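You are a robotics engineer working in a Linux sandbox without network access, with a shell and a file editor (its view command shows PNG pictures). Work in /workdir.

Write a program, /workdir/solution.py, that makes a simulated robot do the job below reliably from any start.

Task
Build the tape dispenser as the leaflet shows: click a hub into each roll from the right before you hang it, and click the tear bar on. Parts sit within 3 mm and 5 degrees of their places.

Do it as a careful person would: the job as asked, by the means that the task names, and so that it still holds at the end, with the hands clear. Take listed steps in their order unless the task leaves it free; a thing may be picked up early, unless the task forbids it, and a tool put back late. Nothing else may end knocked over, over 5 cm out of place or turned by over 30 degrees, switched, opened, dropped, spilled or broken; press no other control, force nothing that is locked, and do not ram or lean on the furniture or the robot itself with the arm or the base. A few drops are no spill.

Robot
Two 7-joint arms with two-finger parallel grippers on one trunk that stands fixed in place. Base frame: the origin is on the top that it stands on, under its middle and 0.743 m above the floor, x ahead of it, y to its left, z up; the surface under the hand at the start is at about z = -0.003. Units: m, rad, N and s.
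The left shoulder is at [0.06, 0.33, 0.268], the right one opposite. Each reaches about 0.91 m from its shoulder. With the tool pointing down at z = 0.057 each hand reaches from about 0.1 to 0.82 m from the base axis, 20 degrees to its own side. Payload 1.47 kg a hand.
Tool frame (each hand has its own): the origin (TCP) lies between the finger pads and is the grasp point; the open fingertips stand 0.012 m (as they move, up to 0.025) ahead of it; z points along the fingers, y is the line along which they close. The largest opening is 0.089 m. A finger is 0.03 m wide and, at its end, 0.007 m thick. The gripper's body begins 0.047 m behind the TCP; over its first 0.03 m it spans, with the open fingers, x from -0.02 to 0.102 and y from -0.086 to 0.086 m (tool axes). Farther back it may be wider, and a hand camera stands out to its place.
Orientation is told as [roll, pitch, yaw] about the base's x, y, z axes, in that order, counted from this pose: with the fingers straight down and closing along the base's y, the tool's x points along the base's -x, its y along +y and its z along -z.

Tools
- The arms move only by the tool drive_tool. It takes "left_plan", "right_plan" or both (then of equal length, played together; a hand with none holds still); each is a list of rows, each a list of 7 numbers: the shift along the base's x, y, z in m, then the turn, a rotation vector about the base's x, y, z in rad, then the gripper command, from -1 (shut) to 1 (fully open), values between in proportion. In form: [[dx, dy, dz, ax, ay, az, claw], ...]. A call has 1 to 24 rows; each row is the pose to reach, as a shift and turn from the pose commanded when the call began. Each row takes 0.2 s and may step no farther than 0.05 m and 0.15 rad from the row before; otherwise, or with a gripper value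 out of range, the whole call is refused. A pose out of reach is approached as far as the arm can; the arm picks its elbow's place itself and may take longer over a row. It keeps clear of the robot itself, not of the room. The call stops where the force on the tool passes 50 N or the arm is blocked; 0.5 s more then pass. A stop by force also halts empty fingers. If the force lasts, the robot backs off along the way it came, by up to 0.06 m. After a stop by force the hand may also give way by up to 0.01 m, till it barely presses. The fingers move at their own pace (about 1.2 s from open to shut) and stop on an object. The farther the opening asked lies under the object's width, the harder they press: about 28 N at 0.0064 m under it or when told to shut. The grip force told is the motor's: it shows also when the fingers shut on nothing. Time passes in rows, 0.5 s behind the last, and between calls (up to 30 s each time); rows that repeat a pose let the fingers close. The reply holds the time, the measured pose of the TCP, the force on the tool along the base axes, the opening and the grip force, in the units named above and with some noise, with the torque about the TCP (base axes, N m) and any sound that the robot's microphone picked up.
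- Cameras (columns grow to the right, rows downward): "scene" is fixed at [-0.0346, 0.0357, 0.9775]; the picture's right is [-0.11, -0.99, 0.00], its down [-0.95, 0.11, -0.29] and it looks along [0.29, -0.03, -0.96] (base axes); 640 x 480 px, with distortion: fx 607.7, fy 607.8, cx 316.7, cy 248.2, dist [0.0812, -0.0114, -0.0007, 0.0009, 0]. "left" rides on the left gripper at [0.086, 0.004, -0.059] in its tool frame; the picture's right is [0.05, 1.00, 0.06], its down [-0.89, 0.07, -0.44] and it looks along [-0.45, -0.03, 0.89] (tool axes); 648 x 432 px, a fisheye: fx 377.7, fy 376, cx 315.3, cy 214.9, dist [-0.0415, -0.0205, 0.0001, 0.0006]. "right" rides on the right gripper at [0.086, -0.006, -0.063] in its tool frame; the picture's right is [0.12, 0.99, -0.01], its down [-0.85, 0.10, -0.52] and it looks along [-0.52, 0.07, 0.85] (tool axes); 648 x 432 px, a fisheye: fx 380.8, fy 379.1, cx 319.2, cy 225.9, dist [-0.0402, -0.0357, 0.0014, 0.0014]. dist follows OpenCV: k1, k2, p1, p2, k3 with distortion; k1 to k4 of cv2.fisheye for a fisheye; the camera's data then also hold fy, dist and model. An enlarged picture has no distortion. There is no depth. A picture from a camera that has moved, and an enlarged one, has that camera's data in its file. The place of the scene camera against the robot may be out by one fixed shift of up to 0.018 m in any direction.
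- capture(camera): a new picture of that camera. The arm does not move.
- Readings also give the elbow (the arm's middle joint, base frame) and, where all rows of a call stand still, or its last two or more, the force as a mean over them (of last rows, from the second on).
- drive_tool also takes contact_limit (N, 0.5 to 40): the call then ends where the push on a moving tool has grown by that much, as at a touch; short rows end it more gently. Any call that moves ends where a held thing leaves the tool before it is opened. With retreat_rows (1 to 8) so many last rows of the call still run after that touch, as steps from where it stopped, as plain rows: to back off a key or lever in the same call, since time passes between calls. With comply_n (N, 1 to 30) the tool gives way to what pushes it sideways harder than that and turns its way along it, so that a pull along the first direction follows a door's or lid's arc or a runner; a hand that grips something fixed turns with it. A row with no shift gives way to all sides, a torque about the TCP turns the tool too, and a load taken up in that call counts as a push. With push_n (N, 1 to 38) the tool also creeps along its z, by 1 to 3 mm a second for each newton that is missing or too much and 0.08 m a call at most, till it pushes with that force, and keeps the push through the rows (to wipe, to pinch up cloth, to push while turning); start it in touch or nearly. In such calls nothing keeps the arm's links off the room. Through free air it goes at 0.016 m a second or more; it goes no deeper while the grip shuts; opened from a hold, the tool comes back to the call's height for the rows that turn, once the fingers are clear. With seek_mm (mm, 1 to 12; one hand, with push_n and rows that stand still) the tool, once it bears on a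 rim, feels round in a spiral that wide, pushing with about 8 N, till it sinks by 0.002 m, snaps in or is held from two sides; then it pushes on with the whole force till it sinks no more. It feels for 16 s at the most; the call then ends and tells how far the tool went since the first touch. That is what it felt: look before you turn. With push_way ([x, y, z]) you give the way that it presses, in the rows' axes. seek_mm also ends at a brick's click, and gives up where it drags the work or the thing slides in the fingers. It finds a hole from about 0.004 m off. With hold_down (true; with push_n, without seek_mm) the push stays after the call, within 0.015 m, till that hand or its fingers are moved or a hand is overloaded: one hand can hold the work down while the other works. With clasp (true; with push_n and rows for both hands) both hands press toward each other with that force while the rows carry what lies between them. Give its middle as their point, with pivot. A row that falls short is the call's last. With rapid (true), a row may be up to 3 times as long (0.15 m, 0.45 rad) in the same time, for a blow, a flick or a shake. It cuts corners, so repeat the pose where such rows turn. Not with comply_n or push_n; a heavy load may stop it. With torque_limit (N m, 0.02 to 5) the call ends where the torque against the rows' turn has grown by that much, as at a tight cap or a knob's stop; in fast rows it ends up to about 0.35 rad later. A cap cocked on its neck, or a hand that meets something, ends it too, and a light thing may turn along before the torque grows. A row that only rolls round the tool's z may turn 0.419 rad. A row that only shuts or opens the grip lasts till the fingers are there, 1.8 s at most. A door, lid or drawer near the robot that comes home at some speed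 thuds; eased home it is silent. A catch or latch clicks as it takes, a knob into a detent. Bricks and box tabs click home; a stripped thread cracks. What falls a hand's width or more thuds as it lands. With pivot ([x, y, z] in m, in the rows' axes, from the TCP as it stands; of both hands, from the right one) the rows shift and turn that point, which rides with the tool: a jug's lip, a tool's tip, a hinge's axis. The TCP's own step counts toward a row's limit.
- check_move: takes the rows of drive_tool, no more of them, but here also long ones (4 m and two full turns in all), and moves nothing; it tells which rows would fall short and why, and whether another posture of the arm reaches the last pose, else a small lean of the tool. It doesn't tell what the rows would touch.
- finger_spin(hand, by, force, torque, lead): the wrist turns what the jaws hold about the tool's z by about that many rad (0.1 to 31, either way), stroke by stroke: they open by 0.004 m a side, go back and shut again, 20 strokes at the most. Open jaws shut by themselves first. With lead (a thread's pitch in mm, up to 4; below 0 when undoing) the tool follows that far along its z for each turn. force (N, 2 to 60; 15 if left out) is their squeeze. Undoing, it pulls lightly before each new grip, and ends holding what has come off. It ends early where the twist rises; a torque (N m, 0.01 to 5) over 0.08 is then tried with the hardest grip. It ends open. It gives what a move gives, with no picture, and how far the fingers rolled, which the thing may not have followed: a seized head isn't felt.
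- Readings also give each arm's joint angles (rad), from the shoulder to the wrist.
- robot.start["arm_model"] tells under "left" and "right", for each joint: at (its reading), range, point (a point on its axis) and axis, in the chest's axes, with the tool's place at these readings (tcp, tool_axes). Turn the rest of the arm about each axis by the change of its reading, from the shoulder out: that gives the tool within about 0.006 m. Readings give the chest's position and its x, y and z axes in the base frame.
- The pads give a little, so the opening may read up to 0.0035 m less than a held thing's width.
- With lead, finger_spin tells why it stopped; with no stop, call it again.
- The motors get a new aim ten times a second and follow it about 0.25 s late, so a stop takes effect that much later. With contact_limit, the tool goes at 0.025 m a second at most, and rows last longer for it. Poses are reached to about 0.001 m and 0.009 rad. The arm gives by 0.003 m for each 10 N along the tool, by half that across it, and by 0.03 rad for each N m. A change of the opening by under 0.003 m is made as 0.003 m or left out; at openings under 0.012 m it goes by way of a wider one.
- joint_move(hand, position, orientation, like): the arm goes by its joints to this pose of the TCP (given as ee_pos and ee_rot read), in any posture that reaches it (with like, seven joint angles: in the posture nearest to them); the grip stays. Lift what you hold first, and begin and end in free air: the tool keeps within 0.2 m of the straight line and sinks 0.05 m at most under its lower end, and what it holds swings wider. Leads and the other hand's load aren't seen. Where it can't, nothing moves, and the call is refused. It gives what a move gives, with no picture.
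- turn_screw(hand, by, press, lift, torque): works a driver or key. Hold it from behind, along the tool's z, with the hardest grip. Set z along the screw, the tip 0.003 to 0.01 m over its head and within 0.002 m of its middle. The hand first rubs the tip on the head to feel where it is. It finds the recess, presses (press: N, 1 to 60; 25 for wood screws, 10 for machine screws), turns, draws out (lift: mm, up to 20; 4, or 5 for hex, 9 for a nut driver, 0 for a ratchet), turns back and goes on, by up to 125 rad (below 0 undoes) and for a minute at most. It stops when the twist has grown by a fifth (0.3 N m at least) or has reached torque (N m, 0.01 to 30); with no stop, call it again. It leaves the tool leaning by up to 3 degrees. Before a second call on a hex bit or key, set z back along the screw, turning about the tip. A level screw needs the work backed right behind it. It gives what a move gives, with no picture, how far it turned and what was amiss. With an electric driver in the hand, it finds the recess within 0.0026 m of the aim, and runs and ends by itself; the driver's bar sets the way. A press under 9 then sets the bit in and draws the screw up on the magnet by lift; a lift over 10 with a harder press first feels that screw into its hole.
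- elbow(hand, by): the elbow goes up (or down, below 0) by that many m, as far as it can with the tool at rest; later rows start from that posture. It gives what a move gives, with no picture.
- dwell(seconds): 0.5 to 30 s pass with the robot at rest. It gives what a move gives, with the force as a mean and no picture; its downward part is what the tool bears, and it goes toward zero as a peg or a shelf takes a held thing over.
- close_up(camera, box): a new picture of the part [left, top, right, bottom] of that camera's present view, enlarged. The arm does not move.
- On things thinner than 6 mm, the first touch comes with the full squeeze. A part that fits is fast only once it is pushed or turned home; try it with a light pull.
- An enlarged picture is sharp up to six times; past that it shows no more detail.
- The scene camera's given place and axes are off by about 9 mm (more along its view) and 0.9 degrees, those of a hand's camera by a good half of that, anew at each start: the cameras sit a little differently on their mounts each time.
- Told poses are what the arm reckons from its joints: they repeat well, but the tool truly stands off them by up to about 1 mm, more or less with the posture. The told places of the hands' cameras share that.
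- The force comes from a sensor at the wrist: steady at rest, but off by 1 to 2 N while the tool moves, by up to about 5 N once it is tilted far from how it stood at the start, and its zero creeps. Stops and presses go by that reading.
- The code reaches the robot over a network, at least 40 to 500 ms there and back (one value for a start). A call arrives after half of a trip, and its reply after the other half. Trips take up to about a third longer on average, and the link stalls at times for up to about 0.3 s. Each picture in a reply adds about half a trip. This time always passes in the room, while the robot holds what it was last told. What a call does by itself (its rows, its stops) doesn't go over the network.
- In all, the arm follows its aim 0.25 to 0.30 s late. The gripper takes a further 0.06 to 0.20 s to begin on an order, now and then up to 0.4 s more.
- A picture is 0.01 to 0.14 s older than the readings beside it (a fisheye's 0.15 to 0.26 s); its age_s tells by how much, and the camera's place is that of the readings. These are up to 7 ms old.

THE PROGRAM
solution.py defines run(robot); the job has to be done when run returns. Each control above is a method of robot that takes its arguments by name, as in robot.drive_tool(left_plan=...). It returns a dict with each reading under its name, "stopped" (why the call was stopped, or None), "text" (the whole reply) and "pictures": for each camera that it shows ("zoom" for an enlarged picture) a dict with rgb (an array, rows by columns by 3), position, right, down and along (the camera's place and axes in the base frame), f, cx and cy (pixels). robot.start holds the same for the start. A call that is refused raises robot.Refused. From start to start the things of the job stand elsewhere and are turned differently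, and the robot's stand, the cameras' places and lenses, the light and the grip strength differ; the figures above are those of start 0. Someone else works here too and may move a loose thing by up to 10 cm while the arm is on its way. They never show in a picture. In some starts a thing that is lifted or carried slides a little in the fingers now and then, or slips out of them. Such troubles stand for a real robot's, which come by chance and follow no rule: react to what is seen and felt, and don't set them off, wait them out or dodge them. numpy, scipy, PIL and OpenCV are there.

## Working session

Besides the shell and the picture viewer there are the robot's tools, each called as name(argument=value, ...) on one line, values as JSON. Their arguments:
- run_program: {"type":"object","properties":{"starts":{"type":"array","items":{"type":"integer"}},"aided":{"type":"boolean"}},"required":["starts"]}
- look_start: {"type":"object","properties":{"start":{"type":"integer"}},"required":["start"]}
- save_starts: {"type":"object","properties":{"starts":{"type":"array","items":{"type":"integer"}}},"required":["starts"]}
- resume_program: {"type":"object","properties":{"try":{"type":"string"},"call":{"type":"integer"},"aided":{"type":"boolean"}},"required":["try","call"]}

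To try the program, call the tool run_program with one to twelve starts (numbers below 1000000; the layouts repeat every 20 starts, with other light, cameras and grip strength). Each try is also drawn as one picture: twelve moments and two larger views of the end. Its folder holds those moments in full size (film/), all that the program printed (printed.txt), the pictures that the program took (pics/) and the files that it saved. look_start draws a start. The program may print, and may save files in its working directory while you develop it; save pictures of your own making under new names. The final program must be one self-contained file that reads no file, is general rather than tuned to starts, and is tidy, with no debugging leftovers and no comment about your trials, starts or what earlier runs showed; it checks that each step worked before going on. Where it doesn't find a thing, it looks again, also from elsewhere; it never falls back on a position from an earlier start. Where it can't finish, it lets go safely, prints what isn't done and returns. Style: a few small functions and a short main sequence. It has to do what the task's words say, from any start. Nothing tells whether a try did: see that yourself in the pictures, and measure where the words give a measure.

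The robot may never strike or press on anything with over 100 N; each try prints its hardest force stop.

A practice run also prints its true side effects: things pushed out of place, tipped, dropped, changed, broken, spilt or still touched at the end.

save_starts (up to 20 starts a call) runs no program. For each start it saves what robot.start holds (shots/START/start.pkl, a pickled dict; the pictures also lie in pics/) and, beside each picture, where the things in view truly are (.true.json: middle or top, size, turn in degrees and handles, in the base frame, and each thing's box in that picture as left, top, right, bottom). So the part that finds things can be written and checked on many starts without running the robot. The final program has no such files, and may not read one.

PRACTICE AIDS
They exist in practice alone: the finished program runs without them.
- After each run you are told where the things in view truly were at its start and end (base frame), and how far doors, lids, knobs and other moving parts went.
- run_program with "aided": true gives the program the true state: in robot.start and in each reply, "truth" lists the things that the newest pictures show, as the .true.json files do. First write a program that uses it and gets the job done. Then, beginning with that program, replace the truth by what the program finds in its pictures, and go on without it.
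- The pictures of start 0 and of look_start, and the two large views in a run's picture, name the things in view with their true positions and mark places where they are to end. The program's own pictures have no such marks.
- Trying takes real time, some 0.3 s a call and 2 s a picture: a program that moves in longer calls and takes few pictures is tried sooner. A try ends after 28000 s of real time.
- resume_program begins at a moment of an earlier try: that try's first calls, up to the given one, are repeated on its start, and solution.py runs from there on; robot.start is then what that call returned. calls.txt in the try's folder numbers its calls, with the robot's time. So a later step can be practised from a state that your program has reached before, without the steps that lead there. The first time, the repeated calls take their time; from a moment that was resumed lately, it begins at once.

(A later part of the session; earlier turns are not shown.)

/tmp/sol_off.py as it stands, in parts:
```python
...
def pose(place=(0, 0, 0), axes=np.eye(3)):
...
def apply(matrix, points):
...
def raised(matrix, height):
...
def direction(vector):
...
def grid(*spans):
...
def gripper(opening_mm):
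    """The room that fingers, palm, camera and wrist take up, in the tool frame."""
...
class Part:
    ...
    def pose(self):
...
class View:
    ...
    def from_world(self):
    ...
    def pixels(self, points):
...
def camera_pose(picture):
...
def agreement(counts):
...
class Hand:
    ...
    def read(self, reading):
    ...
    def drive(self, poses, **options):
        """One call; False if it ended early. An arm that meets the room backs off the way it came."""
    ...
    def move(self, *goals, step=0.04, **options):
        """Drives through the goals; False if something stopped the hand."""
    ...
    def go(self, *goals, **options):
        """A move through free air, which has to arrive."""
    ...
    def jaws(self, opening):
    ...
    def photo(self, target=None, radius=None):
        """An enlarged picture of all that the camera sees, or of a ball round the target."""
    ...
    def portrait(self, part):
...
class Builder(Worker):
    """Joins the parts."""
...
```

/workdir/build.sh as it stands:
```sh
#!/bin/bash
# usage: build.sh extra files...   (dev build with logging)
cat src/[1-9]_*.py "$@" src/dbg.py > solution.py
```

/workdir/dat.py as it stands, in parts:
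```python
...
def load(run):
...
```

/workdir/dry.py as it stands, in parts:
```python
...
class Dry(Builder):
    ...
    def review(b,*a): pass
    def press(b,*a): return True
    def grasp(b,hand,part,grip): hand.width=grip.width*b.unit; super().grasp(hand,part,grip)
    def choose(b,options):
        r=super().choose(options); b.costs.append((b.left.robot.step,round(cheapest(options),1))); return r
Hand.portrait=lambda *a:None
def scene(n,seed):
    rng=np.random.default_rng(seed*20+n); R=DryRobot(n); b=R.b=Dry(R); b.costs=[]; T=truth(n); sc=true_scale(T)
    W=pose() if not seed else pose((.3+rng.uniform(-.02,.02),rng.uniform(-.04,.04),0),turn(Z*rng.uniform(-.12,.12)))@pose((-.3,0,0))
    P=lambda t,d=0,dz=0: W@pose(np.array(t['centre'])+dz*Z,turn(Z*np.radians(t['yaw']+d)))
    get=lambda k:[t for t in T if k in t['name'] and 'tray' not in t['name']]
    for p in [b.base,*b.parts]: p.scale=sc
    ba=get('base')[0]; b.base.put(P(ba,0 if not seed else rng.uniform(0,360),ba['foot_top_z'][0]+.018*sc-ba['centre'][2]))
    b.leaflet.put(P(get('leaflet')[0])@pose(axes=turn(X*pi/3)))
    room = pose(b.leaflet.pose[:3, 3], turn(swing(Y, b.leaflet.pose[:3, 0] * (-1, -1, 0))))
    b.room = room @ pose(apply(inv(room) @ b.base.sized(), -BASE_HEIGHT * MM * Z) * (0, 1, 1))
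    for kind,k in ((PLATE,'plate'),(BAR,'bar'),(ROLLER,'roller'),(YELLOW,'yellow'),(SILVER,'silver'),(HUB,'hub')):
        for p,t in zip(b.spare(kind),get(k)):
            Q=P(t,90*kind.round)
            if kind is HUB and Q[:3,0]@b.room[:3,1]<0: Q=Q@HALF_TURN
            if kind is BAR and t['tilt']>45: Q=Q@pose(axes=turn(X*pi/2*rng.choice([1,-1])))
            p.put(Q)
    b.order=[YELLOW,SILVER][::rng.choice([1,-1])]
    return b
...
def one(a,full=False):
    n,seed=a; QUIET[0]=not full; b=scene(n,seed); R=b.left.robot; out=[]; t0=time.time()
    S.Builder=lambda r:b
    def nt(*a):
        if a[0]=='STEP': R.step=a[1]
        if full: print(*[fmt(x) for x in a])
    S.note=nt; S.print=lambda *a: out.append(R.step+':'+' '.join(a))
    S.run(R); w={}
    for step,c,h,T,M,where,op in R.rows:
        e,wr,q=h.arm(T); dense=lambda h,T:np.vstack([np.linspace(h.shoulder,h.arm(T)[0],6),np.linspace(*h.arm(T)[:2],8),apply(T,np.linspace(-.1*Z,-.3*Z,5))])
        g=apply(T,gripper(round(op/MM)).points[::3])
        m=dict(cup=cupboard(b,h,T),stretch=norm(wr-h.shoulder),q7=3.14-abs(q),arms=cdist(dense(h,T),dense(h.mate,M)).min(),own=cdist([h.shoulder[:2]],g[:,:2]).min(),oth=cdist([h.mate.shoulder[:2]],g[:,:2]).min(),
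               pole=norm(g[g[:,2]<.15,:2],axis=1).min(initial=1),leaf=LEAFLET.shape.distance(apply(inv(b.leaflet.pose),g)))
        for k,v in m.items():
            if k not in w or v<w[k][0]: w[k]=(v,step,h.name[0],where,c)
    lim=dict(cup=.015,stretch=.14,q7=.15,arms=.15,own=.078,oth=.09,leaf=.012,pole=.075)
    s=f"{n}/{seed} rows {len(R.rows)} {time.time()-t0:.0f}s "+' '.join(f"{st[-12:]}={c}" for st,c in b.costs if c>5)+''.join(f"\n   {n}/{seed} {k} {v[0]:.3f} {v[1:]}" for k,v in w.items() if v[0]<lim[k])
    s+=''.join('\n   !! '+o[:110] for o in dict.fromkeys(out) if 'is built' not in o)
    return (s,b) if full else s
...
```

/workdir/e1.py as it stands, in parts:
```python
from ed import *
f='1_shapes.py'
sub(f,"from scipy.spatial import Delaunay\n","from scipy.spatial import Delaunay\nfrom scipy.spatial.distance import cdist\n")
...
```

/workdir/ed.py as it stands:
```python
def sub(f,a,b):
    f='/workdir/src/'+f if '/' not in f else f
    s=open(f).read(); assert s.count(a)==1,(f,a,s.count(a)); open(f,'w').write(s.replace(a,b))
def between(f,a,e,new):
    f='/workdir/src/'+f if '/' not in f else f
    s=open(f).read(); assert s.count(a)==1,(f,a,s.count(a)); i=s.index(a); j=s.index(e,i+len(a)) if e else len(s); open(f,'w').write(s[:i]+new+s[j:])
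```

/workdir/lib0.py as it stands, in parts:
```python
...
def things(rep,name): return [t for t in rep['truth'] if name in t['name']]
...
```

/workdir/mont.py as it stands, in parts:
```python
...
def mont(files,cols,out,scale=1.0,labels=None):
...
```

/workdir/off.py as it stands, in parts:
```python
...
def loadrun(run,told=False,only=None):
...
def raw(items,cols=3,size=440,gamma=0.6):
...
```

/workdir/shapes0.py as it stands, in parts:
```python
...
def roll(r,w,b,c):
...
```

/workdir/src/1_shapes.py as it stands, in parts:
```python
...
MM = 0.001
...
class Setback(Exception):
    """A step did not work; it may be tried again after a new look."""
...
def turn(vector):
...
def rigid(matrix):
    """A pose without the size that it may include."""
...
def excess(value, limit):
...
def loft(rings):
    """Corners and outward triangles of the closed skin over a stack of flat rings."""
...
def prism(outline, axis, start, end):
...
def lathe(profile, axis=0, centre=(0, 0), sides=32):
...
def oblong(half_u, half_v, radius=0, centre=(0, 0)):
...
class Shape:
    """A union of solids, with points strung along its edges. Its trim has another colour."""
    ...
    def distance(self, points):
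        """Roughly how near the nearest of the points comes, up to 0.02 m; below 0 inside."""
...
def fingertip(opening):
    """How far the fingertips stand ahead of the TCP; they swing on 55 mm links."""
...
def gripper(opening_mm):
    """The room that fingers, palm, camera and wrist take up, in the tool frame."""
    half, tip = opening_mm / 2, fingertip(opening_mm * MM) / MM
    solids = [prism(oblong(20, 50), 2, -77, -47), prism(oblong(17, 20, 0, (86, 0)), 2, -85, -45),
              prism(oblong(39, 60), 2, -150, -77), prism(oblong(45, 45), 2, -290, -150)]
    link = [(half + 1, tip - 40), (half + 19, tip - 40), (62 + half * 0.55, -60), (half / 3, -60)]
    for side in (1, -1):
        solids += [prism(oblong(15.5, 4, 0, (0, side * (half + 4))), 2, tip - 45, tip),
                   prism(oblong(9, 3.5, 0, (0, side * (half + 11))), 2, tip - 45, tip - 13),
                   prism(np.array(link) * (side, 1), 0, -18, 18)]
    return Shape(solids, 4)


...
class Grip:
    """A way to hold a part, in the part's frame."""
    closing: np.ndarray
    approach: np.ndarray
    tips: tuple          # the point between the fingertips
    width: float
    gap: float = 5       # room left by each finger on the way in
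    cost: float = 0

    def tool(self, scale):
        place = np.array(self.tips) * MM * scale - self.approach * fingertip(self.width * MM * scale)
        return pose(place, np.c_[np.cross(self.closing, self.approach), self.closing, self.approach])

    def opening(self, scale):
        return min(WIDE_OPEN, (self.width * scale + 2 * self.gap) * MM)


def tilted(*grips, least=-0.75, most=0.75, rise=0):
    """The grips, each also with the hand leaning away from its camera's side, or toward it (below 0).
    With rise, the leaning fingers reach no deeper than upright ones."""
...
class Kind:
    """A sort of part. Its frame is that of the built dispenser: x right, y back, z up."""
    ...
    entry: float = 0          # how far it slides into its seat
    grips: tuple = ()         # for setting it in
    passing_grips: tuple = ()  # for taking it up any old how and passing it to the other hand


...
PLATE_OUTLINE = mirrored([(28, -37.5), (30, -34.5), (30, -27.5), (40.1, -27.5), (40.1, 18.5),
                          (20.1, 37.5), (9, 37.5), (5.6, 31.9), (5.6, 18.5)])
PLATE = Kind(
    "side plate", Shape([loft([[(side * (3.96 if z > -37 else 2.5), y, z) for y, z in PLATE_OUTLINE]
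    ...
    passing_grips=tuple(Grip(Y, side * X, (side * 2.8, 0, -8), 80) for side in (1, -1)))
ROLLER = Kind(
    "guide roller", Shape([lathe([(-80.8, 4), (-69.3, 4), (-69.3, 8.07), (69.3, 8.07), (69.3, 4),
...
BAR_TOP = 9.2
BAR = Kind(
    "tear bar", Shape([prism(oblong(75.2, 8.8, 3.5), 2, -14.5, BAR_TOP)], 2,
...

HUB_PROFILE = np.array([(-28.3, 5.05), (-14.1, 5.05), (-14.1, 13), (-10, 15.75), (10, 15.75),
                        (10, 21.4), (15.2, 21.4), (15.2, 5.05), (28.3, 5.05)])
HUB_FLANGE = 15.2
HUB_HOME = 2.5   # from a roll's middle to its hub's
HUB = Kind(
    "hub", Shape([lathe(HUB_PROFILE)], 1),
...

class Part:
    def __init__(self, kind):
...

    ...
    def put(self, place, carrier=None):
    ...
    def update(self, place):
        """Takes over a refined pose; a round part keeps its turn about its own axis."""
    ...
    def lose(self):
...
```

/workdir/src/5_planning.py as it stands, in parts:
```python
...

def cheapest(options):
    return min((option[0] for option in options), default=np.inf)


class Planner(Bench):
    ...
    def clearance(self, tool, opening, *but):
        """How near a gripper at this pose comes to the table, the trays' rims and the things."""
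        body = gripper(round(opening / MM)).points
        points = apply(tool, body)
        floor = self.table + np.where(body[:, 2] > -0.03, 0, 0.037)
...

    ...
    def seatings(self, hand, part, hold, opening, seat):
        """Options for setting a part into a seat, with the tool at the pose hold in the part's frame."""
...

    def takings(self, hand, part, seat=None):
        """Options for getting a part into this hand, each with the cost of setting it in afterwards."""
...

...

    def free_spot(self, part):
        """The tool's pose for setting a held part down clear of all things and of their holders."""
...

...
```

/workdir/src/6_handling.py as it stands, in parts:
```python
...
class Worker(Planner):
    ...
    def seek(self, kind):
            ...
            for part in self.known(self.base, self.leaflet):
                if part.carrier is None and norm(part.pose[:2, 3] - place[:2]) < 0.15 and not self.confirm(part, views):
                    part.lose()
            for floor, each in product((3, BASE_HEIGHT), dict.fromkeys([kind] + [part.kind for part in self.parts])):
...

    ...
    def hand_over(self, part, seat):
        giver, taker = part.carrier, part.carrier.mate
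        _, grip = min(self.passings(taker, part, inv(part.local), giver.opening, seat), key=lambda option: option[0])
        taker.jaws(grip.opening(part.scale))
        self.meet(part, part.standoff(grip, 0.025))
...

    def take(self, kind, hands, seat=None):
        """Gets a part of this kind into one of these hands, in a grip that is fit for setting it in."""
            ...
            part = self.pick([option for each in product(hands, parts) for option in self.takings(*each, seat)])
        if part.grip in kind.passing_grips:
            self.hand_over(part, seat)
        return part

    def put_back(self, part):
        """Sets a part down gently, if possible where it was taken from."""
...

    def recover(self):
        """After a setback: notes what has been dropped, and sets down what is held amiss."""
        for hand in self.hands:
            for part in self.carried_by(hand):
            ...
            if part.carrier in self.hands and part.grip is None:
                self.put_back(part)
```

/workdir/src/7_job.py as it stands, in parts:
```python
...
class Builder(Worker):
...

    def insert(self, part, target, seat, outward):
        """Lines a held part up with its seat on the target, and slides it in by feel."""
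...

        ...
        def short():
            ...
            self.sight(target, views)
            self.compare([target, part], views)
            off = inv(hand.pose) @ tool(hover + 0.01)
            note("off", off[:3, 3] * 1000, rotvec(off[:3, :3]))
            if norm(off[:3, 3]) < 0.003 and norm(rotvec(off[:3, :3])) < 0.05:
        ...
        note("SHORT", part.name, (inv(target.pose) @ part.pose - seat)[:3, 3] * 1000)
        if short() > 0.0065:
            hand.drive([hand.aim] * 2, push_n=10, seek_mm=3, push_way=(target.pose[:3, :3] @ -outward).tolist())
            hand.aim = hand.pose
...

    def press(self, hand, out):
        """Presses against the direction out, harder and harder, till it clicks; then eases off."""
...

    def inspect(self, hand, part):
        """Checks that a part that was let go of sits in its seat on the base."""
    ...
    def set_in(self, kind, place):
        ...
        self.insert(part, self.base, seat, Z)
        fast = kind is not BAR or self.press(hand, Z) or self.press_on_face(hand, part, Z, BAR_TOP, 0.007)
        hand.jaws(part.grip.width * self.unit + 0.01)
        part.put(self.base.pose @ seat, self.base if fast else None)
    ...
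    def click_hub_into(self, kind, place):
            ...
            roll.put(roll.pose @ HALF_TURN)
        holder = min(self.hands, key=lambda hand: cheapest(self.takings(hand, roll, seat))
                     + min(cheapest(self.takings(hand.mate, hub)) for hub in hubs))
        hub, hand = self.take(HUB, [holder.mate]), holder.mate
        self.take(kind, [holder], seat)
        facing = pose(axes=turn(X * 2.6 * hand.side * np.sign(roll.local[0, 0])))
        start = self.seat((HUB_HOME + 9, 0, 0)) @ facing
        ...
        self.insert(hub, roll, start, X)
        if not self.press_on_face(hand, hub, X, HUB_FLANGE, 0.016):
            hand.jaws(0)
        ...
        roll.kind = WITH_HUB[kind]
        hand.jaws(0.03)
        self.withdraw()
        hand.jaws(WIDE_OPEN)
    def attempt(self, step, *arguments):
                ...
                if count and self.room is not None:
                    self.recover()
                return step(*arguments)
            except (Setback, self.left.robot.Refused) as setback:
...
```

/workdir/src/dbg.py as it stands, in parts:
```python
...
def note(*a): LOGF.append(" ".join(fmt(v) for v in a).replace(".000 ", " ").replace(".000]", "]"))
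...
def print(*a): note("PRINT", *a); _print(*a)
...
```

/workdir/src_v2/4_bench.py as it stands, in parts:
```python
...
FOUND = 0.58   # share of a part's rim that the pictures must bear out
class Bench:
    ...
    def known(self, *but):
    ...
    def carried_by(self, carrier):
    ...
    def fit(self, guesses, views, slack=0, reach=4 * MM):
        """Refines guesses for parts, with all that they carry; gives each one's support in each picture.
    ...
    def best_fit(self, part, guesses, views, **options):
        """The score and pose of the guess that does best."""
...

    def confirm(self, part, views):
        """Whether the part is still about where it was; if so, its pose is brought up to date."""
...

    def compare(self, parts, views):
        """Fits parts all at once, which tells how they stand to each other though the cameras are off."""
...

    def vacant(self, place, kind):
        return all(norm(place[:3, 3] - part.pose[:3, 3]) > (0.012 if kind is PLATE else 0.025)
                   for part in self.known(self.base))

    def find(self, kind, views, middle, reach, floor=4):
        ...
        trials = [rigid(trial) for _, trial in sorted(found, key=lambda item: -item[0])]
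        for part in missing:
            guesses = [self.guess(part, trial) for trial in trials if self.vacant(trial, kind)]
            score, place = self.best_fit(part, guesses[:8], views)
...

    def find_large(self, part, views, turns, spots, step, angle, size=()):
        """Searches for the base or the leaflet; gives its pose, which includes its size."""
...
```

```bash
cd /workdir && sed -n 455,530p runs/024_start21/log.txt | grep -E "confirm|view|#26[3-6] " | sed 's/ q \[[^]]*\]//' | cut -c1-110; cat > src/t_press.py <<'E'
def run(robot):
    b = Builder(robot); h = b.right
    for k in range(22):
        h.drive([h.aim @ pose(Z * 0.002)] * 2); f = h.read("ft_force") @ h.pose[:3, :3]
        note("P", h.pose[2, 3] * 1000, f.round(), (h.read("wrist_torque") @ h.pose[:3, :3]).round(2))
        if norm(f) > 5: break
    h.photo(h.pose[:3, 3], 0.08); b.left.photo(h.pose[:3, 3] + 0.06 * Y, 0.12)
E
python3 resume.py 024_start21 264 0 src/t_press.py
```

```text
  view 64 right
confirm yellow roll [0.804] [307] [0.334 1.39 1.5 -22.7 -61.3 9.42]
  view 65 right
confirm yellow roll [0.957 0.962] [308 310] [0.18 0.579 -0.409 25.5 21.1 -6.93]
  #263 r 482.4 [223.2 -280.2 73.8] [0.241 0.742 1.68] F [-0.2, 0.4, -0.4] w 88.4 
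  #264 r 483.6 [224.7 -279.9 75.2] [0.236 0.735 1.67] F [0.0, 0.4, -0.7] w 88.4 
  #265 r 486 [220.3 -296.3 57] [0.23 0.726 1.67] F [-0.2, 0.4, -0.1] w 88.4 {'contact_limit': 6} stopped in ro
  #266 r 487.6 [224.3 -274.4 80.3] [0.243 0.74 1.67] F [0.0, 0.0, -0.6] w 88.4 
  view 66 right
confirm yellow roll [0.96] [308] [0.179 -0.211 -0.525 -1 15.5 1.52]
  view 67 right
confirm yellow roll [0.961 0.961] [310 310] [0.115 0.114 0.369 3.78 17.4 -1.51]
  view 68 right
confirm yellow roll [0.966] [306] [-0.467 0.312 -0.093 -6.2 -63.7 0.738]
  view 69 right
confirm yellow roll [0.966 0.934] [307 310] [-0.123 0.131 0.642 3.4 18.4 -0.014]
  view 70 right
confirm yellow roll [0.934] [183] [0.12 -0.317 -0.244 -0.752 26.5 -0.11]
  view 71 right
confirm yellow roll [0.924 0.943] [183 176] [-0.221 -0.395 -0.084 2.18 0.498 -1.48]
```

resume_program(try="024_start21", call=264)

```text
start 21: the program ran to its end; ended at 499 s after 19 calls; force stops 0; side effects: td cheek1 is still touched; td hub0 is still touched; picture: runs/030_start21/film.png
truly, at the start (base frame, m): tape dispenser base middle [0.191, -0.132, 0.018], turned 164.0 degrees; side plate middle [0.392, 0.197, 0.038], turned 83.0 degrees; side plate middle [0.385, 0.123, 0.038], turned 69.0 degrees; side plate middle [0.388, 0.075, 0.038], turned 83.0 degrees; side plate middle [0.389, 0.043, 0.038], turned 83.0 degrees; guide roller middle [0.306, 0.13, 0.016], turned 173.0 degrees; yellow reflective tape roll middle [0.214, -0.323, 0.04], turned -3.0 degrees; silver reflective tape roll middle [0.333, -0.331, 0.04], turned -4.0 degrees; tear bar middle [0.258, 0.136, 0.014], turned 69.0 degrees; tape hub middle [0.327, -0.438, 0.027], turned -4.0 degrees; tape hub middle [0.209, -0.431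, 0.027], turned -4.0 degrees; tape dispenser leaflet middle [0.552, -0.162, 0.126], turned -93.0 degrees; reflective tape tray middle [0.271, -0.383, 0.012], turned -94.0 degrees; dispenser parts tray middle [0.332, 0.127, 0.006], turned -97.0 degrees
truly, at the end (base frame, m): tape dispenser base middle [0.191, -0.133, 0.018], turned 164.0 degrees; side plate middle [0.118, -0.153, 0.039], turned 165.0 degrees; side plate middle [0.244, -0.189, 0.039], turned -16.0 degrees; side plate middle [0.159, -0.164, 0.039], turned 165.0 degrees; side plate middle [0.202, -0.176, 0.039], turned 164.0 degrees; guide roller middle [0.201, -0.102, 0.034], turned 74.0 degrees; yellow reflective tape roll middle [0.214, -0.323, 0.04], turned -3.0 degrees; silver reflective tape roll middle [0.333, -0.331, 0.04], turned -4.0 degrees; tear bar middle [0.211, -0.061, 0.027], turned 164.0 degrees; tape hub middle [0.235, 0.14, 0.176], turned 141.0 degrees; tape hub middle [0.209, -0.431, 0.027], turned -4.0 degrees; reflective tape tray middle [0.271, -0.383, 0.012], turned -94.0 degrees; dispenser parts tray middle [0.331, 0.127, 0.006], turned -97.0 degrees; tape dispenser leaflet middle [0.552, -0.162, 0.126], turned -93.0 degrees; ironing tub middle [0.435, 0.426, 0.035], turned -98.0 degrees; small orange t-shirt middle [0.522, 0.413, 0.029], its own corners (two of the hem, then the upper outer ends) [[0.492, 0.408, -0.001], [0.517, 0.396, -0.001], [0.575, 0.32, -0.002], [0.522, 0.514, -0.001]], the middle of its top edge [0.568, 0.436, -0.001], 20% lying open
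real 457 cpu 1
```

```bash
cd /workdir && r=$(ls runs | tail -1); grep -E "^P " runs/$r/log.txt | tail -4;  python3 -c "
from off import *
raw([('$r',i) for i in (0,1)],2,560)"
```

```text
P 58.5 [-1 0 0] [0 0.06 -0.03]
P 57.2 [0 -0 -1] [-0.02 -0.02 -0.02]
P 56.7 [1 0 -3] [0.07 -0.22 -0.02]
P 56 [1 0 -6] [0.14 -0.4 -0.03]
```

View /workdir/v/a.png

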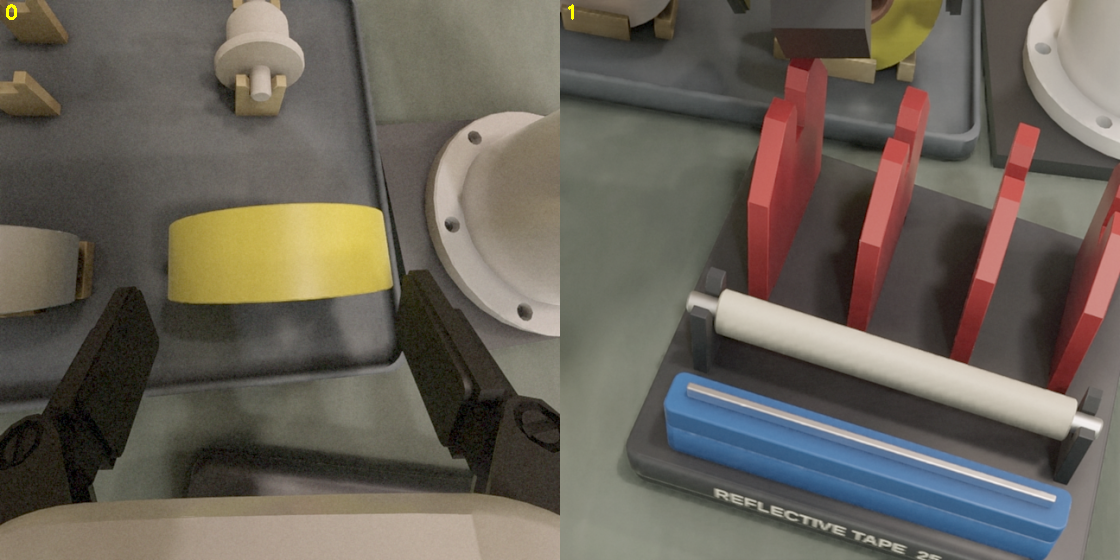

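```bash
cd /workdir && cat > t3.py <<'E'
from off import *
C=[]
for run in ('024_start21','024_start22','024_start26','024_start49'):
    V=pickle.load(open(f'runs/{run}/views.pkl','rb'))
    for i,v in enumerate(V):
        G=v['grippers'][1][:12].reshape(-1,3); L=gripper(89).triangles[:12].reshape(-1,3)
        R,_=Rotation.align_vectors(G-G.mean(0),L-L.mean(0)); T=pose(G.mean(0)-R.apply(L.mean(0)),R.as_matrix())
        cam=camera_pose(v['pic'])@inv(v['told'])@v['mount']; M=inv(cam)@T
        p=apply(M,np.array([[-.06,0,-.13],[.1,0,-.1],[0,0,0]])); px=p[:,:2]/p[:,2:]*v['pic']['f']
        e=direction(inv(M)[:3,3]+.09*Z)
        if p[:,2].min()>0 and abs(px).max()<310: C.append((e,run,i,T))
ims=[]
for key in (lambda c:c[0][1],lambda c:-c[0][1],lambda c:-c[0][0]):
    e,run,i,T=max(C,key=key); print(run,i,e)
    b,views=loadrun(run,only=[i]); v=views[i]; M=v.from_world@T
    c=v.pixels(apply(M,-.09*Z)); h=.11*v.focal/apply(M,-.09*Z)[2]; k=280/h
    im=cv2.warpAffine(np.uint8(255*(v.image[...,::-1]/255)**0.6),np.array([[k,0,280-c[0]*k],[0,k,280-c[1]*k]]),(560,560),flags=cv2.INTER_CUBIC)
    P=gripper(89).points; P=P[P[:,2]<-.044]
    for q in (v.pixels(apply(M,P))-c)*k+280: cv2.circle(im,tuple(np.int32(q)),1,(0,255,0),-1)
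    for q in (v.pixels(apply(M,grid([-.055],[-.02,.02],[-.077,-.11])))-c)*k+280: cv2.circle(im,tuple(np.int32(q)),3,(0,0,255),-1)
    ims.append(im)
mont(ims,3,'v/a.png')
E
python3 t3.py
```

```text
024_start26 14 [-0.393  0.795 -0.463]
024_start49 69 [-0.291 -0.956  0.02 ]
024_start21 73 [-0.993  0.082  0.084]
```

View /workdir/v/a.png

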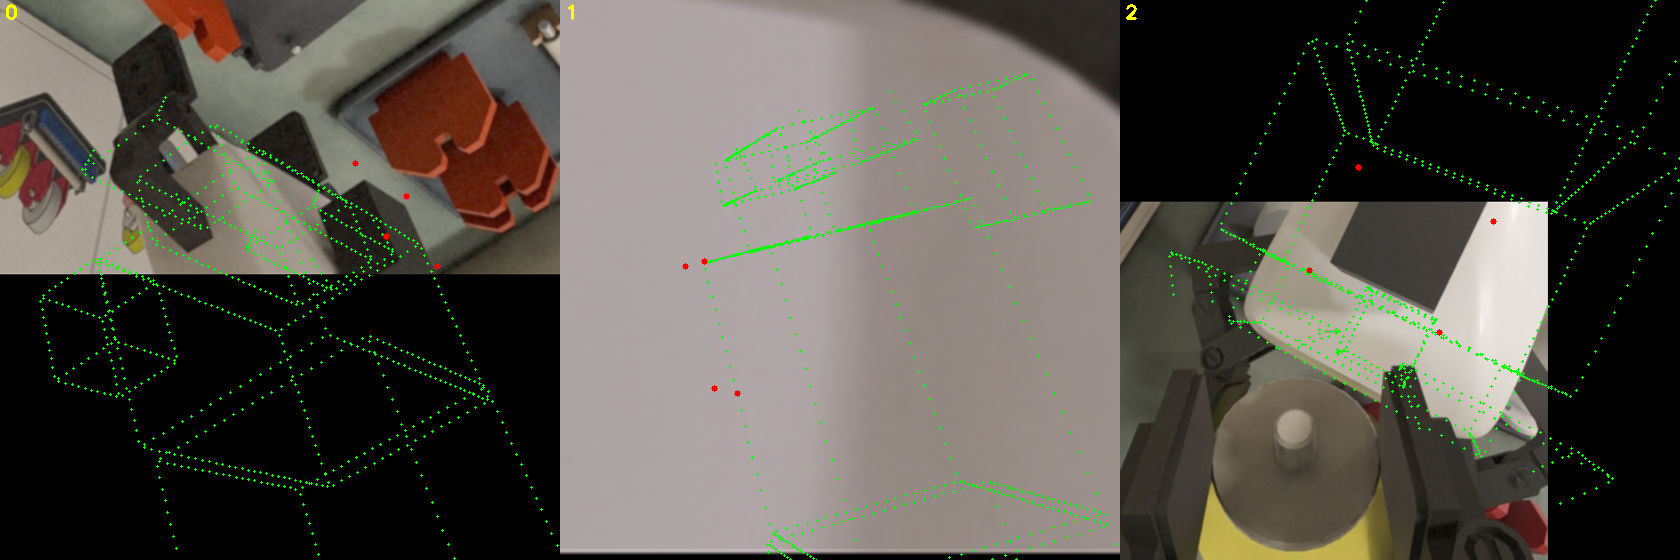

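```bash
cd /workdir && cp -r src src_v3 && sed -n 1,60p src/1_shapes.py && python3 - <<'E'
from ed import *
f='1_shapes.py'
sub(f,'''prism(oblong(39, 60), 2, -150, -77), prism(oblong(45, 45), 2, -290, -150)]''','''prism(oblong(39, 60), 2, -150, -77), prism(oblong(10, 17, 0, (-46, 0)), 2, -128, -77),
              prism(oblong(45, 45), 2, -290, -150)]''')
sub(f,'''    cost: float = 0

    def tool(self, scale):''','''    cost: float = 0
    then: tuple = ()     # if it is unfit for setting the part in: the other hand's grips for taking over

    @property
    def passes(self):
        return 1 + self.then[0].passes if self.then else 0

    def spun(self, angle):
        closing, approach, tips = np.array([self.closing, self.approach, self.tips]) @ turn(X * angle)
        return replace(self, closing=closing, approach=approach, tips=tips)

    def tool(self, scale):''')
sub(f,'''    grips: tuple = ()         # for setting it in
    passing_grips: tuple = ()  # for taking it up any old how and passing it to the other hand
''','''    guided: float = 6.5       # how near its seat it has to come to be sure of it
    grips: tuple = ()
''')
between(f,'PLATE = Kind(','ROLLER = Kind(','''PLATE_GRIPS = tilted(*[Grip(Y, -Z, (x, 0, -12), 80, cost=abs(x) / 20) for x in (0, 7, -7)],
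                     Grip(X, -Z, (0, 0, 8), 8, cost=1.5))
PLATE = Kind(
    "side plate", Shape([loft([[(side * (3.96 if z > -37 else 2.5), y, z) for y, z in PLATE_OUTLINE]
                               for side in (-1, 1)])]),
    "red", (Z, X), reversible=True, entry=10,
    grips=(*PLATE_GRIPS, *[Grip(Y, side * X, (side * 2.8, 0, -8), 80, then=PLATE_GRIPS) for side in SIDES]))
''')
between(f,'BAR = Kind(','HUB_PROFILE =','''BAR_GRIPS = tilted(Grip(Y, -Z, (0, 0, -11), 18), rise=13)
BAR = Kind(
    "tear bar", Shape([prism(oblong(75.2, 8.8, 3.5), 2, -14.5, BAR_TOP)], 2,
                      [prism(oblong(68.2, 1.2), 2, BAR_TOP, 14.3)]),
    "blue", (Z, Y), reversible=True, entry=12,
    grips=BAR_GRIPS + tilted(*[Grip(Z, side * Y, (end * 44, side * 7, 0), 29, then=BAR_GRIPS)
                               for side, end in product(SIDES, SIDES)], rise=13))

''')
between(f,'HUB = Kind(','class Part:','''HUB_GRIPS = (tilted(Grip(-Y, -Z, (22, 0, -10), 43), least=-0.5, most=0)
             + tilted(Grip(Y, -Z, (22, 0, -10), 43, cost=0.5), least=0, most=0.5))
HUB = Kind(
    "hub", Shape([lathe(HUB_PROFILE)], 1),
    "grey", (turn(Y * 0.275) @ Z, turn(Y * -0.89) @ Z), (11,), round=True, entry=28,
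    grips=(*HUB_GRIPS, *[Grip(side * Y, -Z, (-14, 0, -9), 31.5, then=HUB_GRIPS).spun(pi * 7 / 9) for side in SIDES]))

TAPE, CORE = (lathe([(-12.5, inner), (-12.5, outer), (12.5, outer), (12.5, inner), (-12.5, inner)], sides=40)
              for inner, outer in ((18.4, 40), (16.4, 18.1)))
BY_RIM = tilted(Grip(-Y, -Z, (0, 0, -12), 80), least=-0.25) + tilted(Grip(Y, -Z, (0, 0, -12), 80, cost=0.7))
BY_FACES = tuple(Grip(side * X, -Z, (0, 0, 23.5), 25, cost=0.5).spun(pi * 5 / 6) for side in SIDES)
RELAY = tuple(replace(grip, then=BY_RIM) for grip in BY_FACES)


def roll_grips(by_faces):
    """A roll that lies flat is lifted along its axis, and taken over by its faces."""
    flat = [Grip(side * Y, face * X, (face * 8, 0, 0), 80, then=by_faces) for side, face in product(SIDES, SIDES)]
    return *BY_RIM, *by_faces, *[grip.spun(pi * 5 / 6) for grip in flat]


YELLOW, SILVER = (Kind(name, Shape([TAPE], 1.5, [CORE]), colour, (Z, X), round=True, entry=55, guided=12,
                       grips=roll_grips(RELAY))
                  for name, colour in (("yellow roll", "yellow"), ("silver roll", "grey")))
WITH_HUB = {kind: replace(kind, shape=Shape([TAPE], 1.5, [CORE, lathe(HUB_PROFILE + (HUB_HOME, 0))]),
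                          ups=(Z, turn(Y * 1.21) @ Z, turn(Y * -1.09) @ Z), grips=roll_grips(BY_FACES + RELAY))
            for kind in (YELLOW, SILVER)}


''')

f='4_bench.py'
between(f,'    def confirm(self, part, views):','    def compare(','''    def confirm(self, part, views, rivals=()):
        """Whether the part is about where it was, or at a rival pose; if so, its pose is brought up to date."""
        best, place = 0, None
        for count, trial in enumerate([part.pose, *rivals, *[pose(0.005 * way) @ part.pose for way in (X, Y, -X, -Y)]]):
            if count <= len(rivals) or best < 1.25 * FOUND:
                guess = self.guess(part, trial)
                counts = sum(self.fit({part: guess}, views, reach=5 * MM).values())
                note("confirm", part.name, [agreement(c) for c in counts], counts[:, 1], guess.change * 1000)
                score = agreement(counts[-1] if counts[-1, 1] > 60 else counts)
                if score > best + 0.03:
                    best, place = score, guess.pose()
        if best > 0.9 * FOUND:
            part.update(place)
        return best > 0.9 * FOUND

    def scrutinise(self, part, views, rivals=()):
        """Confirms a part in wide pictures and an enlarged one, from the nearer of the hands that took them."""
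        hand = min((view.hand for view in views), key=lambda hand: norm((hand.pose - part.pose)[:3, 3]))
        return self.confirm(part, views + [hand.portrait(part)], rivals)

''')
between(f,'        for part in missing:\n','    def find_large(','''        for _ in range(len(missing) + 2):
            part, trials = missing[-1], [trial for trial in trials if self.vacant(trial, kind)]
            score, place = self.best_fit(part, [self.guess(part, trial) for trial in trials[:8]], views)
            if score < 0.65 * FOUND:
                break
            rivals = [trial for trial in trials if norm((trial - place)[:3, 3]) < 0.02]
            trials = [trial for trial in trials if norm((trial - place)[:3, 3]) > 0.01]
            part.put(rigid(place))
            if not (self.scrutinise(part, views, rivals[:4]) and self.vacant(part.pose, kind, part)):
                part.put(None)
                continue
            note("found", part.name, part.pose[:3, 3], part.pose[2, :3])
            missing.pop()
            if not missing:
                break

''')
sub(f,'''    def vacant(self, place, kind):''','''    def vacant(self, place, kind, *but):''')
sub(f,'''for part in self.known(self.base))''','''for part in self.known(self.base, *but))''')

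f='5_planning.py'
sub(f,'''        """How near a gripper at this pose comes to the table, the trays' rims and the things."""
        body = gripper(round(opening / MM)).points
''','''        """How near a gripper, sliding forward to this pose, comes to the table, the trays' rims and the things."""
        body = gripper(round(opening / MM)).points
        if tool[2, 2] > -0.95:
            body = np.vstack([body, body[::2] - 0.025 * Z, body[::2] - 0.05 * Z])
''')
between(f,'    def takings(','    def free_spot(','''    def prospect(self, hand, part, grip, seat):
        """The cost of all that follows once this hand has the part in this grip."""
        hold = grip.tool(part.scale)
        if grip.then:
            return grip.cost + 2 + cheapest(self.passings(hand.mate, part, grip, hold, seat))
        return grip.cost + cheapest(self.seatings(hand, part, hold, grip.opening(part.scale), seat))

    def takings(self, hand, part, seat=None):
        """Options for getting a part into this hand, each with the cost of setting it in afterwards."""
        if part.carrier is not None:
            return [(0,)] * ((part.carrier is hand) != part.grip.passes % 2)
        options, alikes = [], part.alikes()
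        for grip in part.kind.grips:
            picker, hold, opening = (hand, hand.mate)[grip.passes % 2], grip.tool(part.scale), grip.opening(part.scale)
            tools = [alike @ hold for alike in alikes if (alike @ hold)[2, 2] < -0.6]
            if tools:
                cost = (self.prospect(picker, part, grip, seat)
                        + 6 * any(self.carried_by(each) for each in (self.hands if grip.then else [picker]))
                        + 4 * excess(-picker.side * (inv(self.room) @ part.pose)[1, 3], 0.05))
                options += [(cost + self.cost(picker, tool, opening, part) + 2.5 * abs(tool[2, 1]), picker, tool, part, grip)
                            for tool in tools]
        return options

    def passings(self, hand, part, grip, hold, seat):
        """Options (cost, grip) for this hand to take over a part from the other's grip, at the pose hold."""
        options, other = [], gripper(round(grip.width * part.scale) + 4)
        for own in grip.then:
            points = apply(inv(hold) @ own.tool(part.scale), gripper(round(own.opening(part.scale) / MM)).points)
            options.append((0.5 * excess(8, other.distance(points) / MM) + self.prospect(hand, part, own, seat), own))
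        return options

''')

f='6_handling.py'
sub(f,'and not self.confirm(part, views):\n                    part.lose()','and not self.scrutinise(part, views):\n                    part.lose()')
sub(f,'''        _, grip = min(self.passings(taker, part, inv(part.local), giver.opening, seat), key=lambda option: option[0])
''','''        for other in self.carried_by(taker):
            self.put_back(other)
        _, grip = min(self.passings(taker, part, part.grip, inv(part.local), seat), key=lambda option: option[0])
''')
sub(f,'''        if part.grip in kind.passing_grips:
''','''        while part.grip.then:
''')
sub(f,'''    def recover(self):
        """After a setback: notes what has been dropped, and sets down what is held amiss."""
''','''    def recover(self, afresh=False):
        """Notes what has been dropped, and sets down what is held amiss. Afresh, forgets where the loose parts lie."""
''')
sub(f,'''                self.put_back(part)

''','''                self.put_back(part)
            elif afresh and part.carrier is None and part.pose is not None:
                part.lose()

''')

f='7_job.py'
sub(f,'''        if short() > 0.0065:
            hand.drive''','''        if short() > part.kind.guided * MM:
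            hand.drive''')
sub(f,'if short() > 0.0065:','if short() > part.kind.guided * MM:')
between(f,'    def press(self','    def inspect(','''    def press(self, hand, target, outward):
        """Presses toward the target, harder and harder, till it clicks or something slips; then eases off."""
        out, zero, hardest = target.pose[:3, :3] @ outward, hand.read("ft_force"), 0

        def push():
            return (hand.read("ft_force") - zero) @ out

        for _ in range(30):
            step, hardest = pose(-out * min(3, (44 - push()) / 3.5) * MM), max(hardest, push())
            note("P", push(), (inv(target.pose) @ hand.pose)[:3, 3] @ outward * 1000)
            if hand.snapped or not hardest - 3 < push() < 36 + 4 * (target is self.base) or not hand.drive([step @ hand.aim] * 2):
                break
        note("CLICK", hand.snapped, push(), float(hand.mate.read("grasp_force")))
        for _ in range(6):
            if push() > 2.5:
                hand.move(hand.pose, step=0.005)
        return hand.snapped

    def press_on_face(self, part, target, outward, face, straddle):
        """Lets go of a part and presses it home with the fingers, set this far apart, on its face."""
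        hand, out = part.carrier, target.pose[:3, :3] @ outward
        tips = apply(inv(part.local), grid((-0.015, 0.015), [0], [fingertip(straddle)]))
        hand.jaws(hand.opening + 0.011)
        clear = pose(out * (face * self.unit + 0.006 - (tips @ outward).min())) @ hand.pose
        hand.go(clear, step=0.005)
        hand.jaws(straddle)
        if self.press(hand, target, outward):
            hand.move(pose(out * 0.012) @ clear, step=0.005)
        return hand.snapped

''')
sub(f,'''        fast = kind is not BAR or self.press(hand, Z) or self.press_on_face(hand, part, Z, BAR_TOP, 0.007)
''','''        fast = kind is not BAR or self.press(hand, self.base, Z) or self.press_on_face(part, self.base, Z, BAR_TOP, 0.007)
''')
sub(f,'''        hub, hand = self.take(HUB, [holder.mate]), holder.mate
        self.take(kind, [holder], seat)
''','''        for hand in sorted(self.hands, key=lambda hand: -norm(hand.shoulder - roll.pose[:3, 3])):
            self.take(*((kind, [hand], seat) if hand is holder else (HUB, [hand])))
        if not all(self.carried_by(hand) for hand in self.hands):
            raise Setback("one hand had to help the other")
        hand = holder.mate
        hub, = self.carried_by(hand)
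''')
sub(f,'self.press_on_face(hand, hub, X, HUB_FLANGE, 0.016)','self.press_on_face(hub, roll, X, HUB_FLANGE, 0.016)')
sub(f,'''        hand.jaws(0.03)
''','')
sub(f,'''            self.compare([target, part], views)
''','''            self.compare([target, part], views)
            self.check_fingers(part)
''')
sub(f,'''    def insert(self''','''    def check_fingers(self, part):
        """Fingers that stand out far beside a roll would catch a side plate: it has to be gripped anew."""
        if part.kind in WITH_HUB.values() and part.grip in BY_RIM and abs(part.local[0, 3]) > 0.007:
            part.grip = replace(part.grip, then=BY_FACES + RELAY)
            raise Setback(f"the {part.name} has slid in the fingers")

    def insert(self''')
sub(f,'self.recover()\n                return','self.recover(afresh=count % 4 == 0)\n                return')
E
```

```text
"""Builds the tape dispenser as its leaflet shows.

Parts are found by laying models of their edges over the hand cameras' pictures, again just
before each grip and each insertion. Poses are 4x4 matrices in m. The parts' own measures are
in mm at nominal size; the kit's true size is measured on its base.
"""
from contextlib import suppress
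from copy import copy
from dataclasses import dataclass, replace
from functools import lru_cache
from itertools import product

import cv2
import numpy as np
from numpy import pi
from numpy.linalg import inv, norm
from scipy.spatial import Delaunay
from scipy.spatial.distance import cdist
from scipy.spatial.transform import Rotation

MM = 0.001
X, Y, Z = np.eye(3)
DOWN = np.diag([-1.0, 1.0, -1.0])
WIDE_OPEN = 0.089
TRIES = 8


class Setback(Exception):
    """A step did not work; it may be tried again after a new look."""


# ---------------------------------------------------------------- geometry

def turn(vector):
    return Rotation.from_rotvec(vector).as_matrix()


def rotvec(matrix):
    return Rotation.from_matrix(matrix).as_rotvec()


def wrap(angle):
    return (angle + pi) % (2 * pi) - pi


def pose(place=(0, 0, 0), axes=np.eye(3)):
    matrix = np.eye(4)
    matrix[:3, :3], matrix[:3, 3] = axes, place
    return matrix


def apply(matrix, points):
    return points @ matrix[:3, :3].T + matrix[:3, 3]


BACK, HALF_TURN = pose(-0.07 * Z), pose(axes=turn(pi * Z))


def raised(matrix, height):
    return pose(Z * height) @ matrix
```

```bash
cd /workdir && python3 - <<'E'
from ed import *
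f='1_shapes.py'
sub(f,'WIDE_OPEN = 0.089\n','SIDES = 1, -1\nWIDE_OPEN = 0.089\n')
sub(f,'''BY_RIM = tilted(Grip(-Y, -Z, (0, 0, -12), 80), least=-0.25) + tilted(Grip(Y, -Z, (0, 0, -12), 80, cost=0.7))
''','''BY_RIM = tuple(replace(grip, tips=12 * grip.approach) for grip in
               tilted(Grip(-Y, -Z, 0, 80), least=-0.25) + tilted(Grip(Y, -Z, 0, 80, cost=0.7)))
''')
sub('7_job.py','> 0.007:','> 0.006:')
sub('/workdir/dry.py',"def grasp(b,hand,part,grip): hand.width","def grasp(b,hand,part,grip): b.log.append(hand.name[0].upper()+part.name.split()[-1][:3]+str(round(grip.width))); hand.width")
sub('/workdir/dry.py',"b.costs=[];","b.costs=[]; b.log=[];")
sub('/workdir/dry.py','''{time.time()-t0:.0f}s "+''','''{time.time()-t0:.0f}s {' '.join(x for x in b.log[5:] if 'bar' not in x)} "+''')
E
./build.sh; time python3 dry.py "[0]"
```

```text
multiprocessing.pool.RemoteTraceback: 
"""
Traceback (most recent call last):
  File "/workdir/dry.py", line 69, in one
    S.run(R); w={}
    ~~~~~^^^
  File "/tmp/sol_off.py", line 1503, in run
    builder.attempt(*steps[0][1:])
    ~~~~~~~~~~~~~~~^^^^^^^^^^^^^^^
  File "/tmp/sol_off.py", line 1476, in attempt
    return step(*arguments)
  File "/tmp/sol_off.py", line 1443, in click_hub_into
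    (roll,), hubs, seat = self.seek(kind), self.seek(HUB), self.base.pose @ self.seat(place)
                                           ~~~~~~~~~^^^^^
  File "/tmp/sol_off.py", line 1198, in seek
    views = self.look_round(place)
  File "/tmp/sol_off.py", line 1188, in look_round
    views.append(hand.photo())
                 ~~~~~~~~~~^^
  File "/tmp/sol_off.py", line 784, in photo
    return View(self.robot.close_up(camera=self.name, box=box)["pictures"]["zoom"], self)
                ^^^^^^^^^^^^^^^^^^^
AttributeError: 'DryRobot' object has no attribute 'close_up'
"""

The above exception was the direct cause of the following exception:

Traceback (most recent call last):
  File "/workdir/dry.py", line 84, in <module>
    for s in p.imap(one,[(n,s) for s in seeds for n in ns]): print(s)
             ~~~~~~^^^^^^^^^^^^^^^^^^^^^^^^^^^^^^^^^^^^^^^^
AttributeError: 'DryRobot' object has no attribute 'close_up'

real	0m23.057s
user	0m44.641s
sys	0m0.109s
```

```bash
cd /workdir && python3 - <<'E'
from ed import *
sub('/workdir/dry.py',"Hand.portrait=lambda *a:None","Hand.portrait=lambda *a:None\nPart.lose=lambda p:p.put(p.pose if p.carrier is None else raised(p.pose,.02))")
E
time python3 dry.py "[0]"
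```

```text
0/0 rows 2550 34s Lrol80 Rhub43 
   !! hub of the silver roll:Setback: the hub does not click in from this side.
   !! hub of the silver roll:Not done: hub of the silver roll, silver roll, hub of the yellow roll, yellow roll
1/0 rows 2788 39s Rrol25 Lrol80 Rhub43 
   !! hub of the yellow roll:Setback: the hub does not click in from this side.
   !! hub of the yellow roll:Not done: hub of the yellow roll, yellow roll, hub of the silver roll, silver roll
2/0 rows 2494 35s Lrol80 Rhub43 
   2/0 stretch 0.118 ('hub of the yellow roll', 'r', '', 321)
   !! hub of the yellow roll:Setback: the hub does not click in from this side.
   !! hub of the yellow roll:Not done: hub of the yellow roll, yellow roll, hub of the silver roll, silver roll
3/0 rows 2242 33s Lrol80 Rhub43 
   !! hub of the silver roll:Setback: the hub does not click in from this side.
   !! hub of the silver roll:Not done: hub of the silver roll, silver roll, hub of the yellow roll, yellow roll
4/0 rows 2528 33s Lrol80 Rhub43 
   !! hub of the silver roll:Setback: the hub does not click in from this side.
   !! hub of the silver roll:Not done: hub of the silver roll, silver roll, hub of the yellow roll, yellow roll
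5/0 rows 2385 31s Lrol80 Rhub43 
   !! hub of the silver roll:Setback: the hub does not click in from this side.
   !! hub of the silver roll:Not done: hub of the silver roll, silver roll, hub of the yellow roll, yellow roll
6/0 rows 2413 35s Lrol80 Rhub43 
   !! hub of the yellow roll:Setback: the hub does not click in from this side.
   !! hub of the yellow roll:Not done: hub of the yellow roll, yellow roll, hub of the silver roll, silver roll
7/0 rows 2386 37s Lrol80 Rhub43 
   !! hub of the silver roll:Setback: the hub does not click in from this side.
   !! hub of the silver roll:Not done: hub of the silver roll, silver roll, hub of the yellow roll, yellow roll
8/0 rows 2393 33s Lrol80 Rhub43 
   !! hub of the silver roll:Setback: the hub does not click in from this side.
   !! hub of the silver roll:Not done: hub of the silver roll, silver roll, hub of the yellow roll, yellow roll
9/0 rows 2818 68s Lhub43 Lrol25 Rrol80 Lhub43  yellow roll=5.8  yellow roll=9.1  yellow roll=6.6  yellow roll=6.0  yellow roll=5.6
   !! hub of the yellow roll:Setback: one hand had to help the other.
   !! hub of the yellow roll:Setback: the hub does not click in from this side.
   !! hub of the yellow roll:Not done: hub of the yellow roll, yellow roll, hub of the silver roll, silver roll
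10/0 rows 2472 34s Lrol80 Rhub43 
   10/0 stretch 0.130 ('hub of the silver roll', 'r', '', 261)
   !! hub of the silver roll:Setback: the hub does not click in from this side.
   !! hub of the silver roll:Not done: hub of the silver roll, silver roll, hub of the yellow roll, yellow roll
11/0 rows 2700 33s Lrol80 Rhub43 
   !! hub of the yellow roll:Setback: the hub does not click in from this side.
   !! hub of the yellow roll:Not done: hub of the yellow roll, yellow roll, hub of the silver roll, silver roll
12/0 rows 2855 38s Lrol80 Rhub43 
   !! hub of the yellow roll:Setback: the hub does not click in from this side.
   !! hub of the yellow roll:Not done: hub of the yellow roll, yellow roll, hub of the silver roll, silver roll
13/0 rows 2586 34s Lrol80 Rhub43 
   !! hub of the silver roll:Setback: the hub does not click in from this side.
   !! hub of the silver roll:Not done: hub of the silver roll, silver roll, hub of the yellow roll, yellow roll
14/0 rows 2481 31s Lrol80 Rhub43 
   !! hub of the yellow roll:Setback: the hub does not click in from this side.
   !! hub of the yellow roll:Not done: hub of the yellow roll, yellow roll, hub of the silver roll, silver roll
15/0 rows 2497 32s Lrol80 Rhub43 
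   !! hub of the silver roll:Setback: the hub does not click in from this side.
   !! hub of the silver roll:Not done: hub of the silver roll, silver roll, hub of the yellow roll, yellow roll
16/0 rows 2489 33s Lrol80 Rhub43 
   !! hub of the silver roll:Setback: the hub does not click in from this side.
   !! hub of the silver roll:Not done: hub of the silver roll, silver roll, hub of the yellow roll, yellow roll
17/0 rows 2327 31s Lrol80 Rhub43 
   !! hub of the silver roll:Setback: the hub does not click in from this side.
   !! hub of the silver roll:Not done: hub of the silver roll, silver roll, hub of the yellow roll, yellow roll
18/0 rows 2522 34s Lrol80 Rhub43 
   18/0 stretch 0.121 ('hub of the silver roll', 'r', '', 319)
   !! hub of the silver roll:Setback: the hub does not click in from this side.
   !! hub of the silver roll:Not done: hub of the silver roll, silver roll, hub of the yellow roll, yellow roll
19/0 rows 2644 36s Lrol80 Rhub43 
   !! hub of the yellow roll:Setback: the hub does not click in from this side.
   !! hub of the yellow roll:Not done: hub of the yellow roll, yellow roll, hub of the silver roll, silver roll
real	6m9.452s
user	11m43.610s
sys	0m0.172s
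```

```bash
cd /workdir && python3 - <<'E'
from ed import *
sub('/workdir/dry.py',"def press(b,*a): return True","def press(b,h,*a): h.snapped=True; return True")
sub('5_planning.py','''def cheapest(options):
    return min((option[0] for option in options), default=np.inf)
''','''def best_of(options):
    """Options are tuples that begin with their cost."""
    return min(options, key=lambda option: option[0], default=(np.inf,))


def cheapest(options):
    return best_of(options)[0]
''')
sub('5_planning.py','return [(0,)] * ((part','return [(0, part.grip)] * ((part')
sub('6_handling.py','min(self.passings(taker, part, part.grip, inv(part.local), seat), key=lambda option: option[0])','best_of(self.passings(taker, part, part.grip, inv(part.local), seat))')
between('7_job.py','        holder = min(self.hands','        facing =','''        ways = {hand: best_of(option for hub in hubs for option in self.takings(hand, hub)) for hand in self.hands}
        hand = min(self.hands, key=lambda hand: ways[hand][0] + cheapest(self.takings(hand.mate, roll, seat)))
        if ways[hand][0] < np.inf and ways[hand][-1].then:
            self.take(HUB, [hand])
        self.take(kind, [hand.mate], seat)
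        hub = self.take(HUB, [hand])
        if roll.carrier is None:
            raise Setback("both hands were needed for the hub")
''')
E
./build.sh; time python3 dry.py "[0]"
```

```text
0/0 rows 1597 24s Lrol80 Rhub43 Lrol80 Rhub43 
1/0 rows 1991 29s Rrol25 Lrol80 Rhub43 Rhub32 Lhub43 Rrol80 
2/0 rows 1687 28s Lrol80 Rhub43 Lrol80 Rhub43 
3/0 rows 1568 26s Lrol80 Rhub43 Lrol80 Rhub43 
4/0 rows 1742 24s Lrol80 Rhub43 Lrol80 Rhub43 
5/0 rows 1593 22s Lrol80 Rhub43 Lrol80 Rhub43 
6/0 rows 1626 23s Lrol80 Rhub43 Lrol80 Rhub43 
7/0 rows 1641 26s Lrol80 Rhub43 Lrol80 Rhub43 
8/0 rows 1470 23s Lrol80 Rhub43 Lrol80 Rhub43 
9/0 rows 2089 60s Lrol25 Rrol80 Lhub43 Lrol25 Rrol80 Lhub43  yellow roll=6.0  yellow roll=5.5
10/0 rows 1651 25s Lrol80 Rhub43 Rrol25 Lrol80 Rhub43 
11/0 rows 1593 22s Lrol80 Rhub43 Lrol80 Rhub43 
12/0 rows 1871 28s Lrol80 Rhub43 Lrol80 Rhub43 
13/0 rows 1649 25s Lrol80 Rhub43 Rrol80 Lhub43 
14/0 rows 1667 23s Lrol80 Rhub43 Lrol80 Rhub43 
15/0 rows 1697 23s Lrol80 Rhub43 Rrol25 Lrol80 Rhub43 
16/0 rows 1639 24s Lrol80 Rhub43 Lrol80 Rhub43 
17/0 rows 1425 21s Lrol80 Rhub43 Lrol80 Rhub43 
18/0 rows 1636 24s Lrol80 Rhub43 Rrol80 Lhub43  yellow roll=6.2  yellow roll=8.7
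19/0 rows 1822 27s Lrol80 Rhub43 Lrol80 Rhub43 
real	4m26.615s
user	8m46.329s
sys	0m0.224s
```

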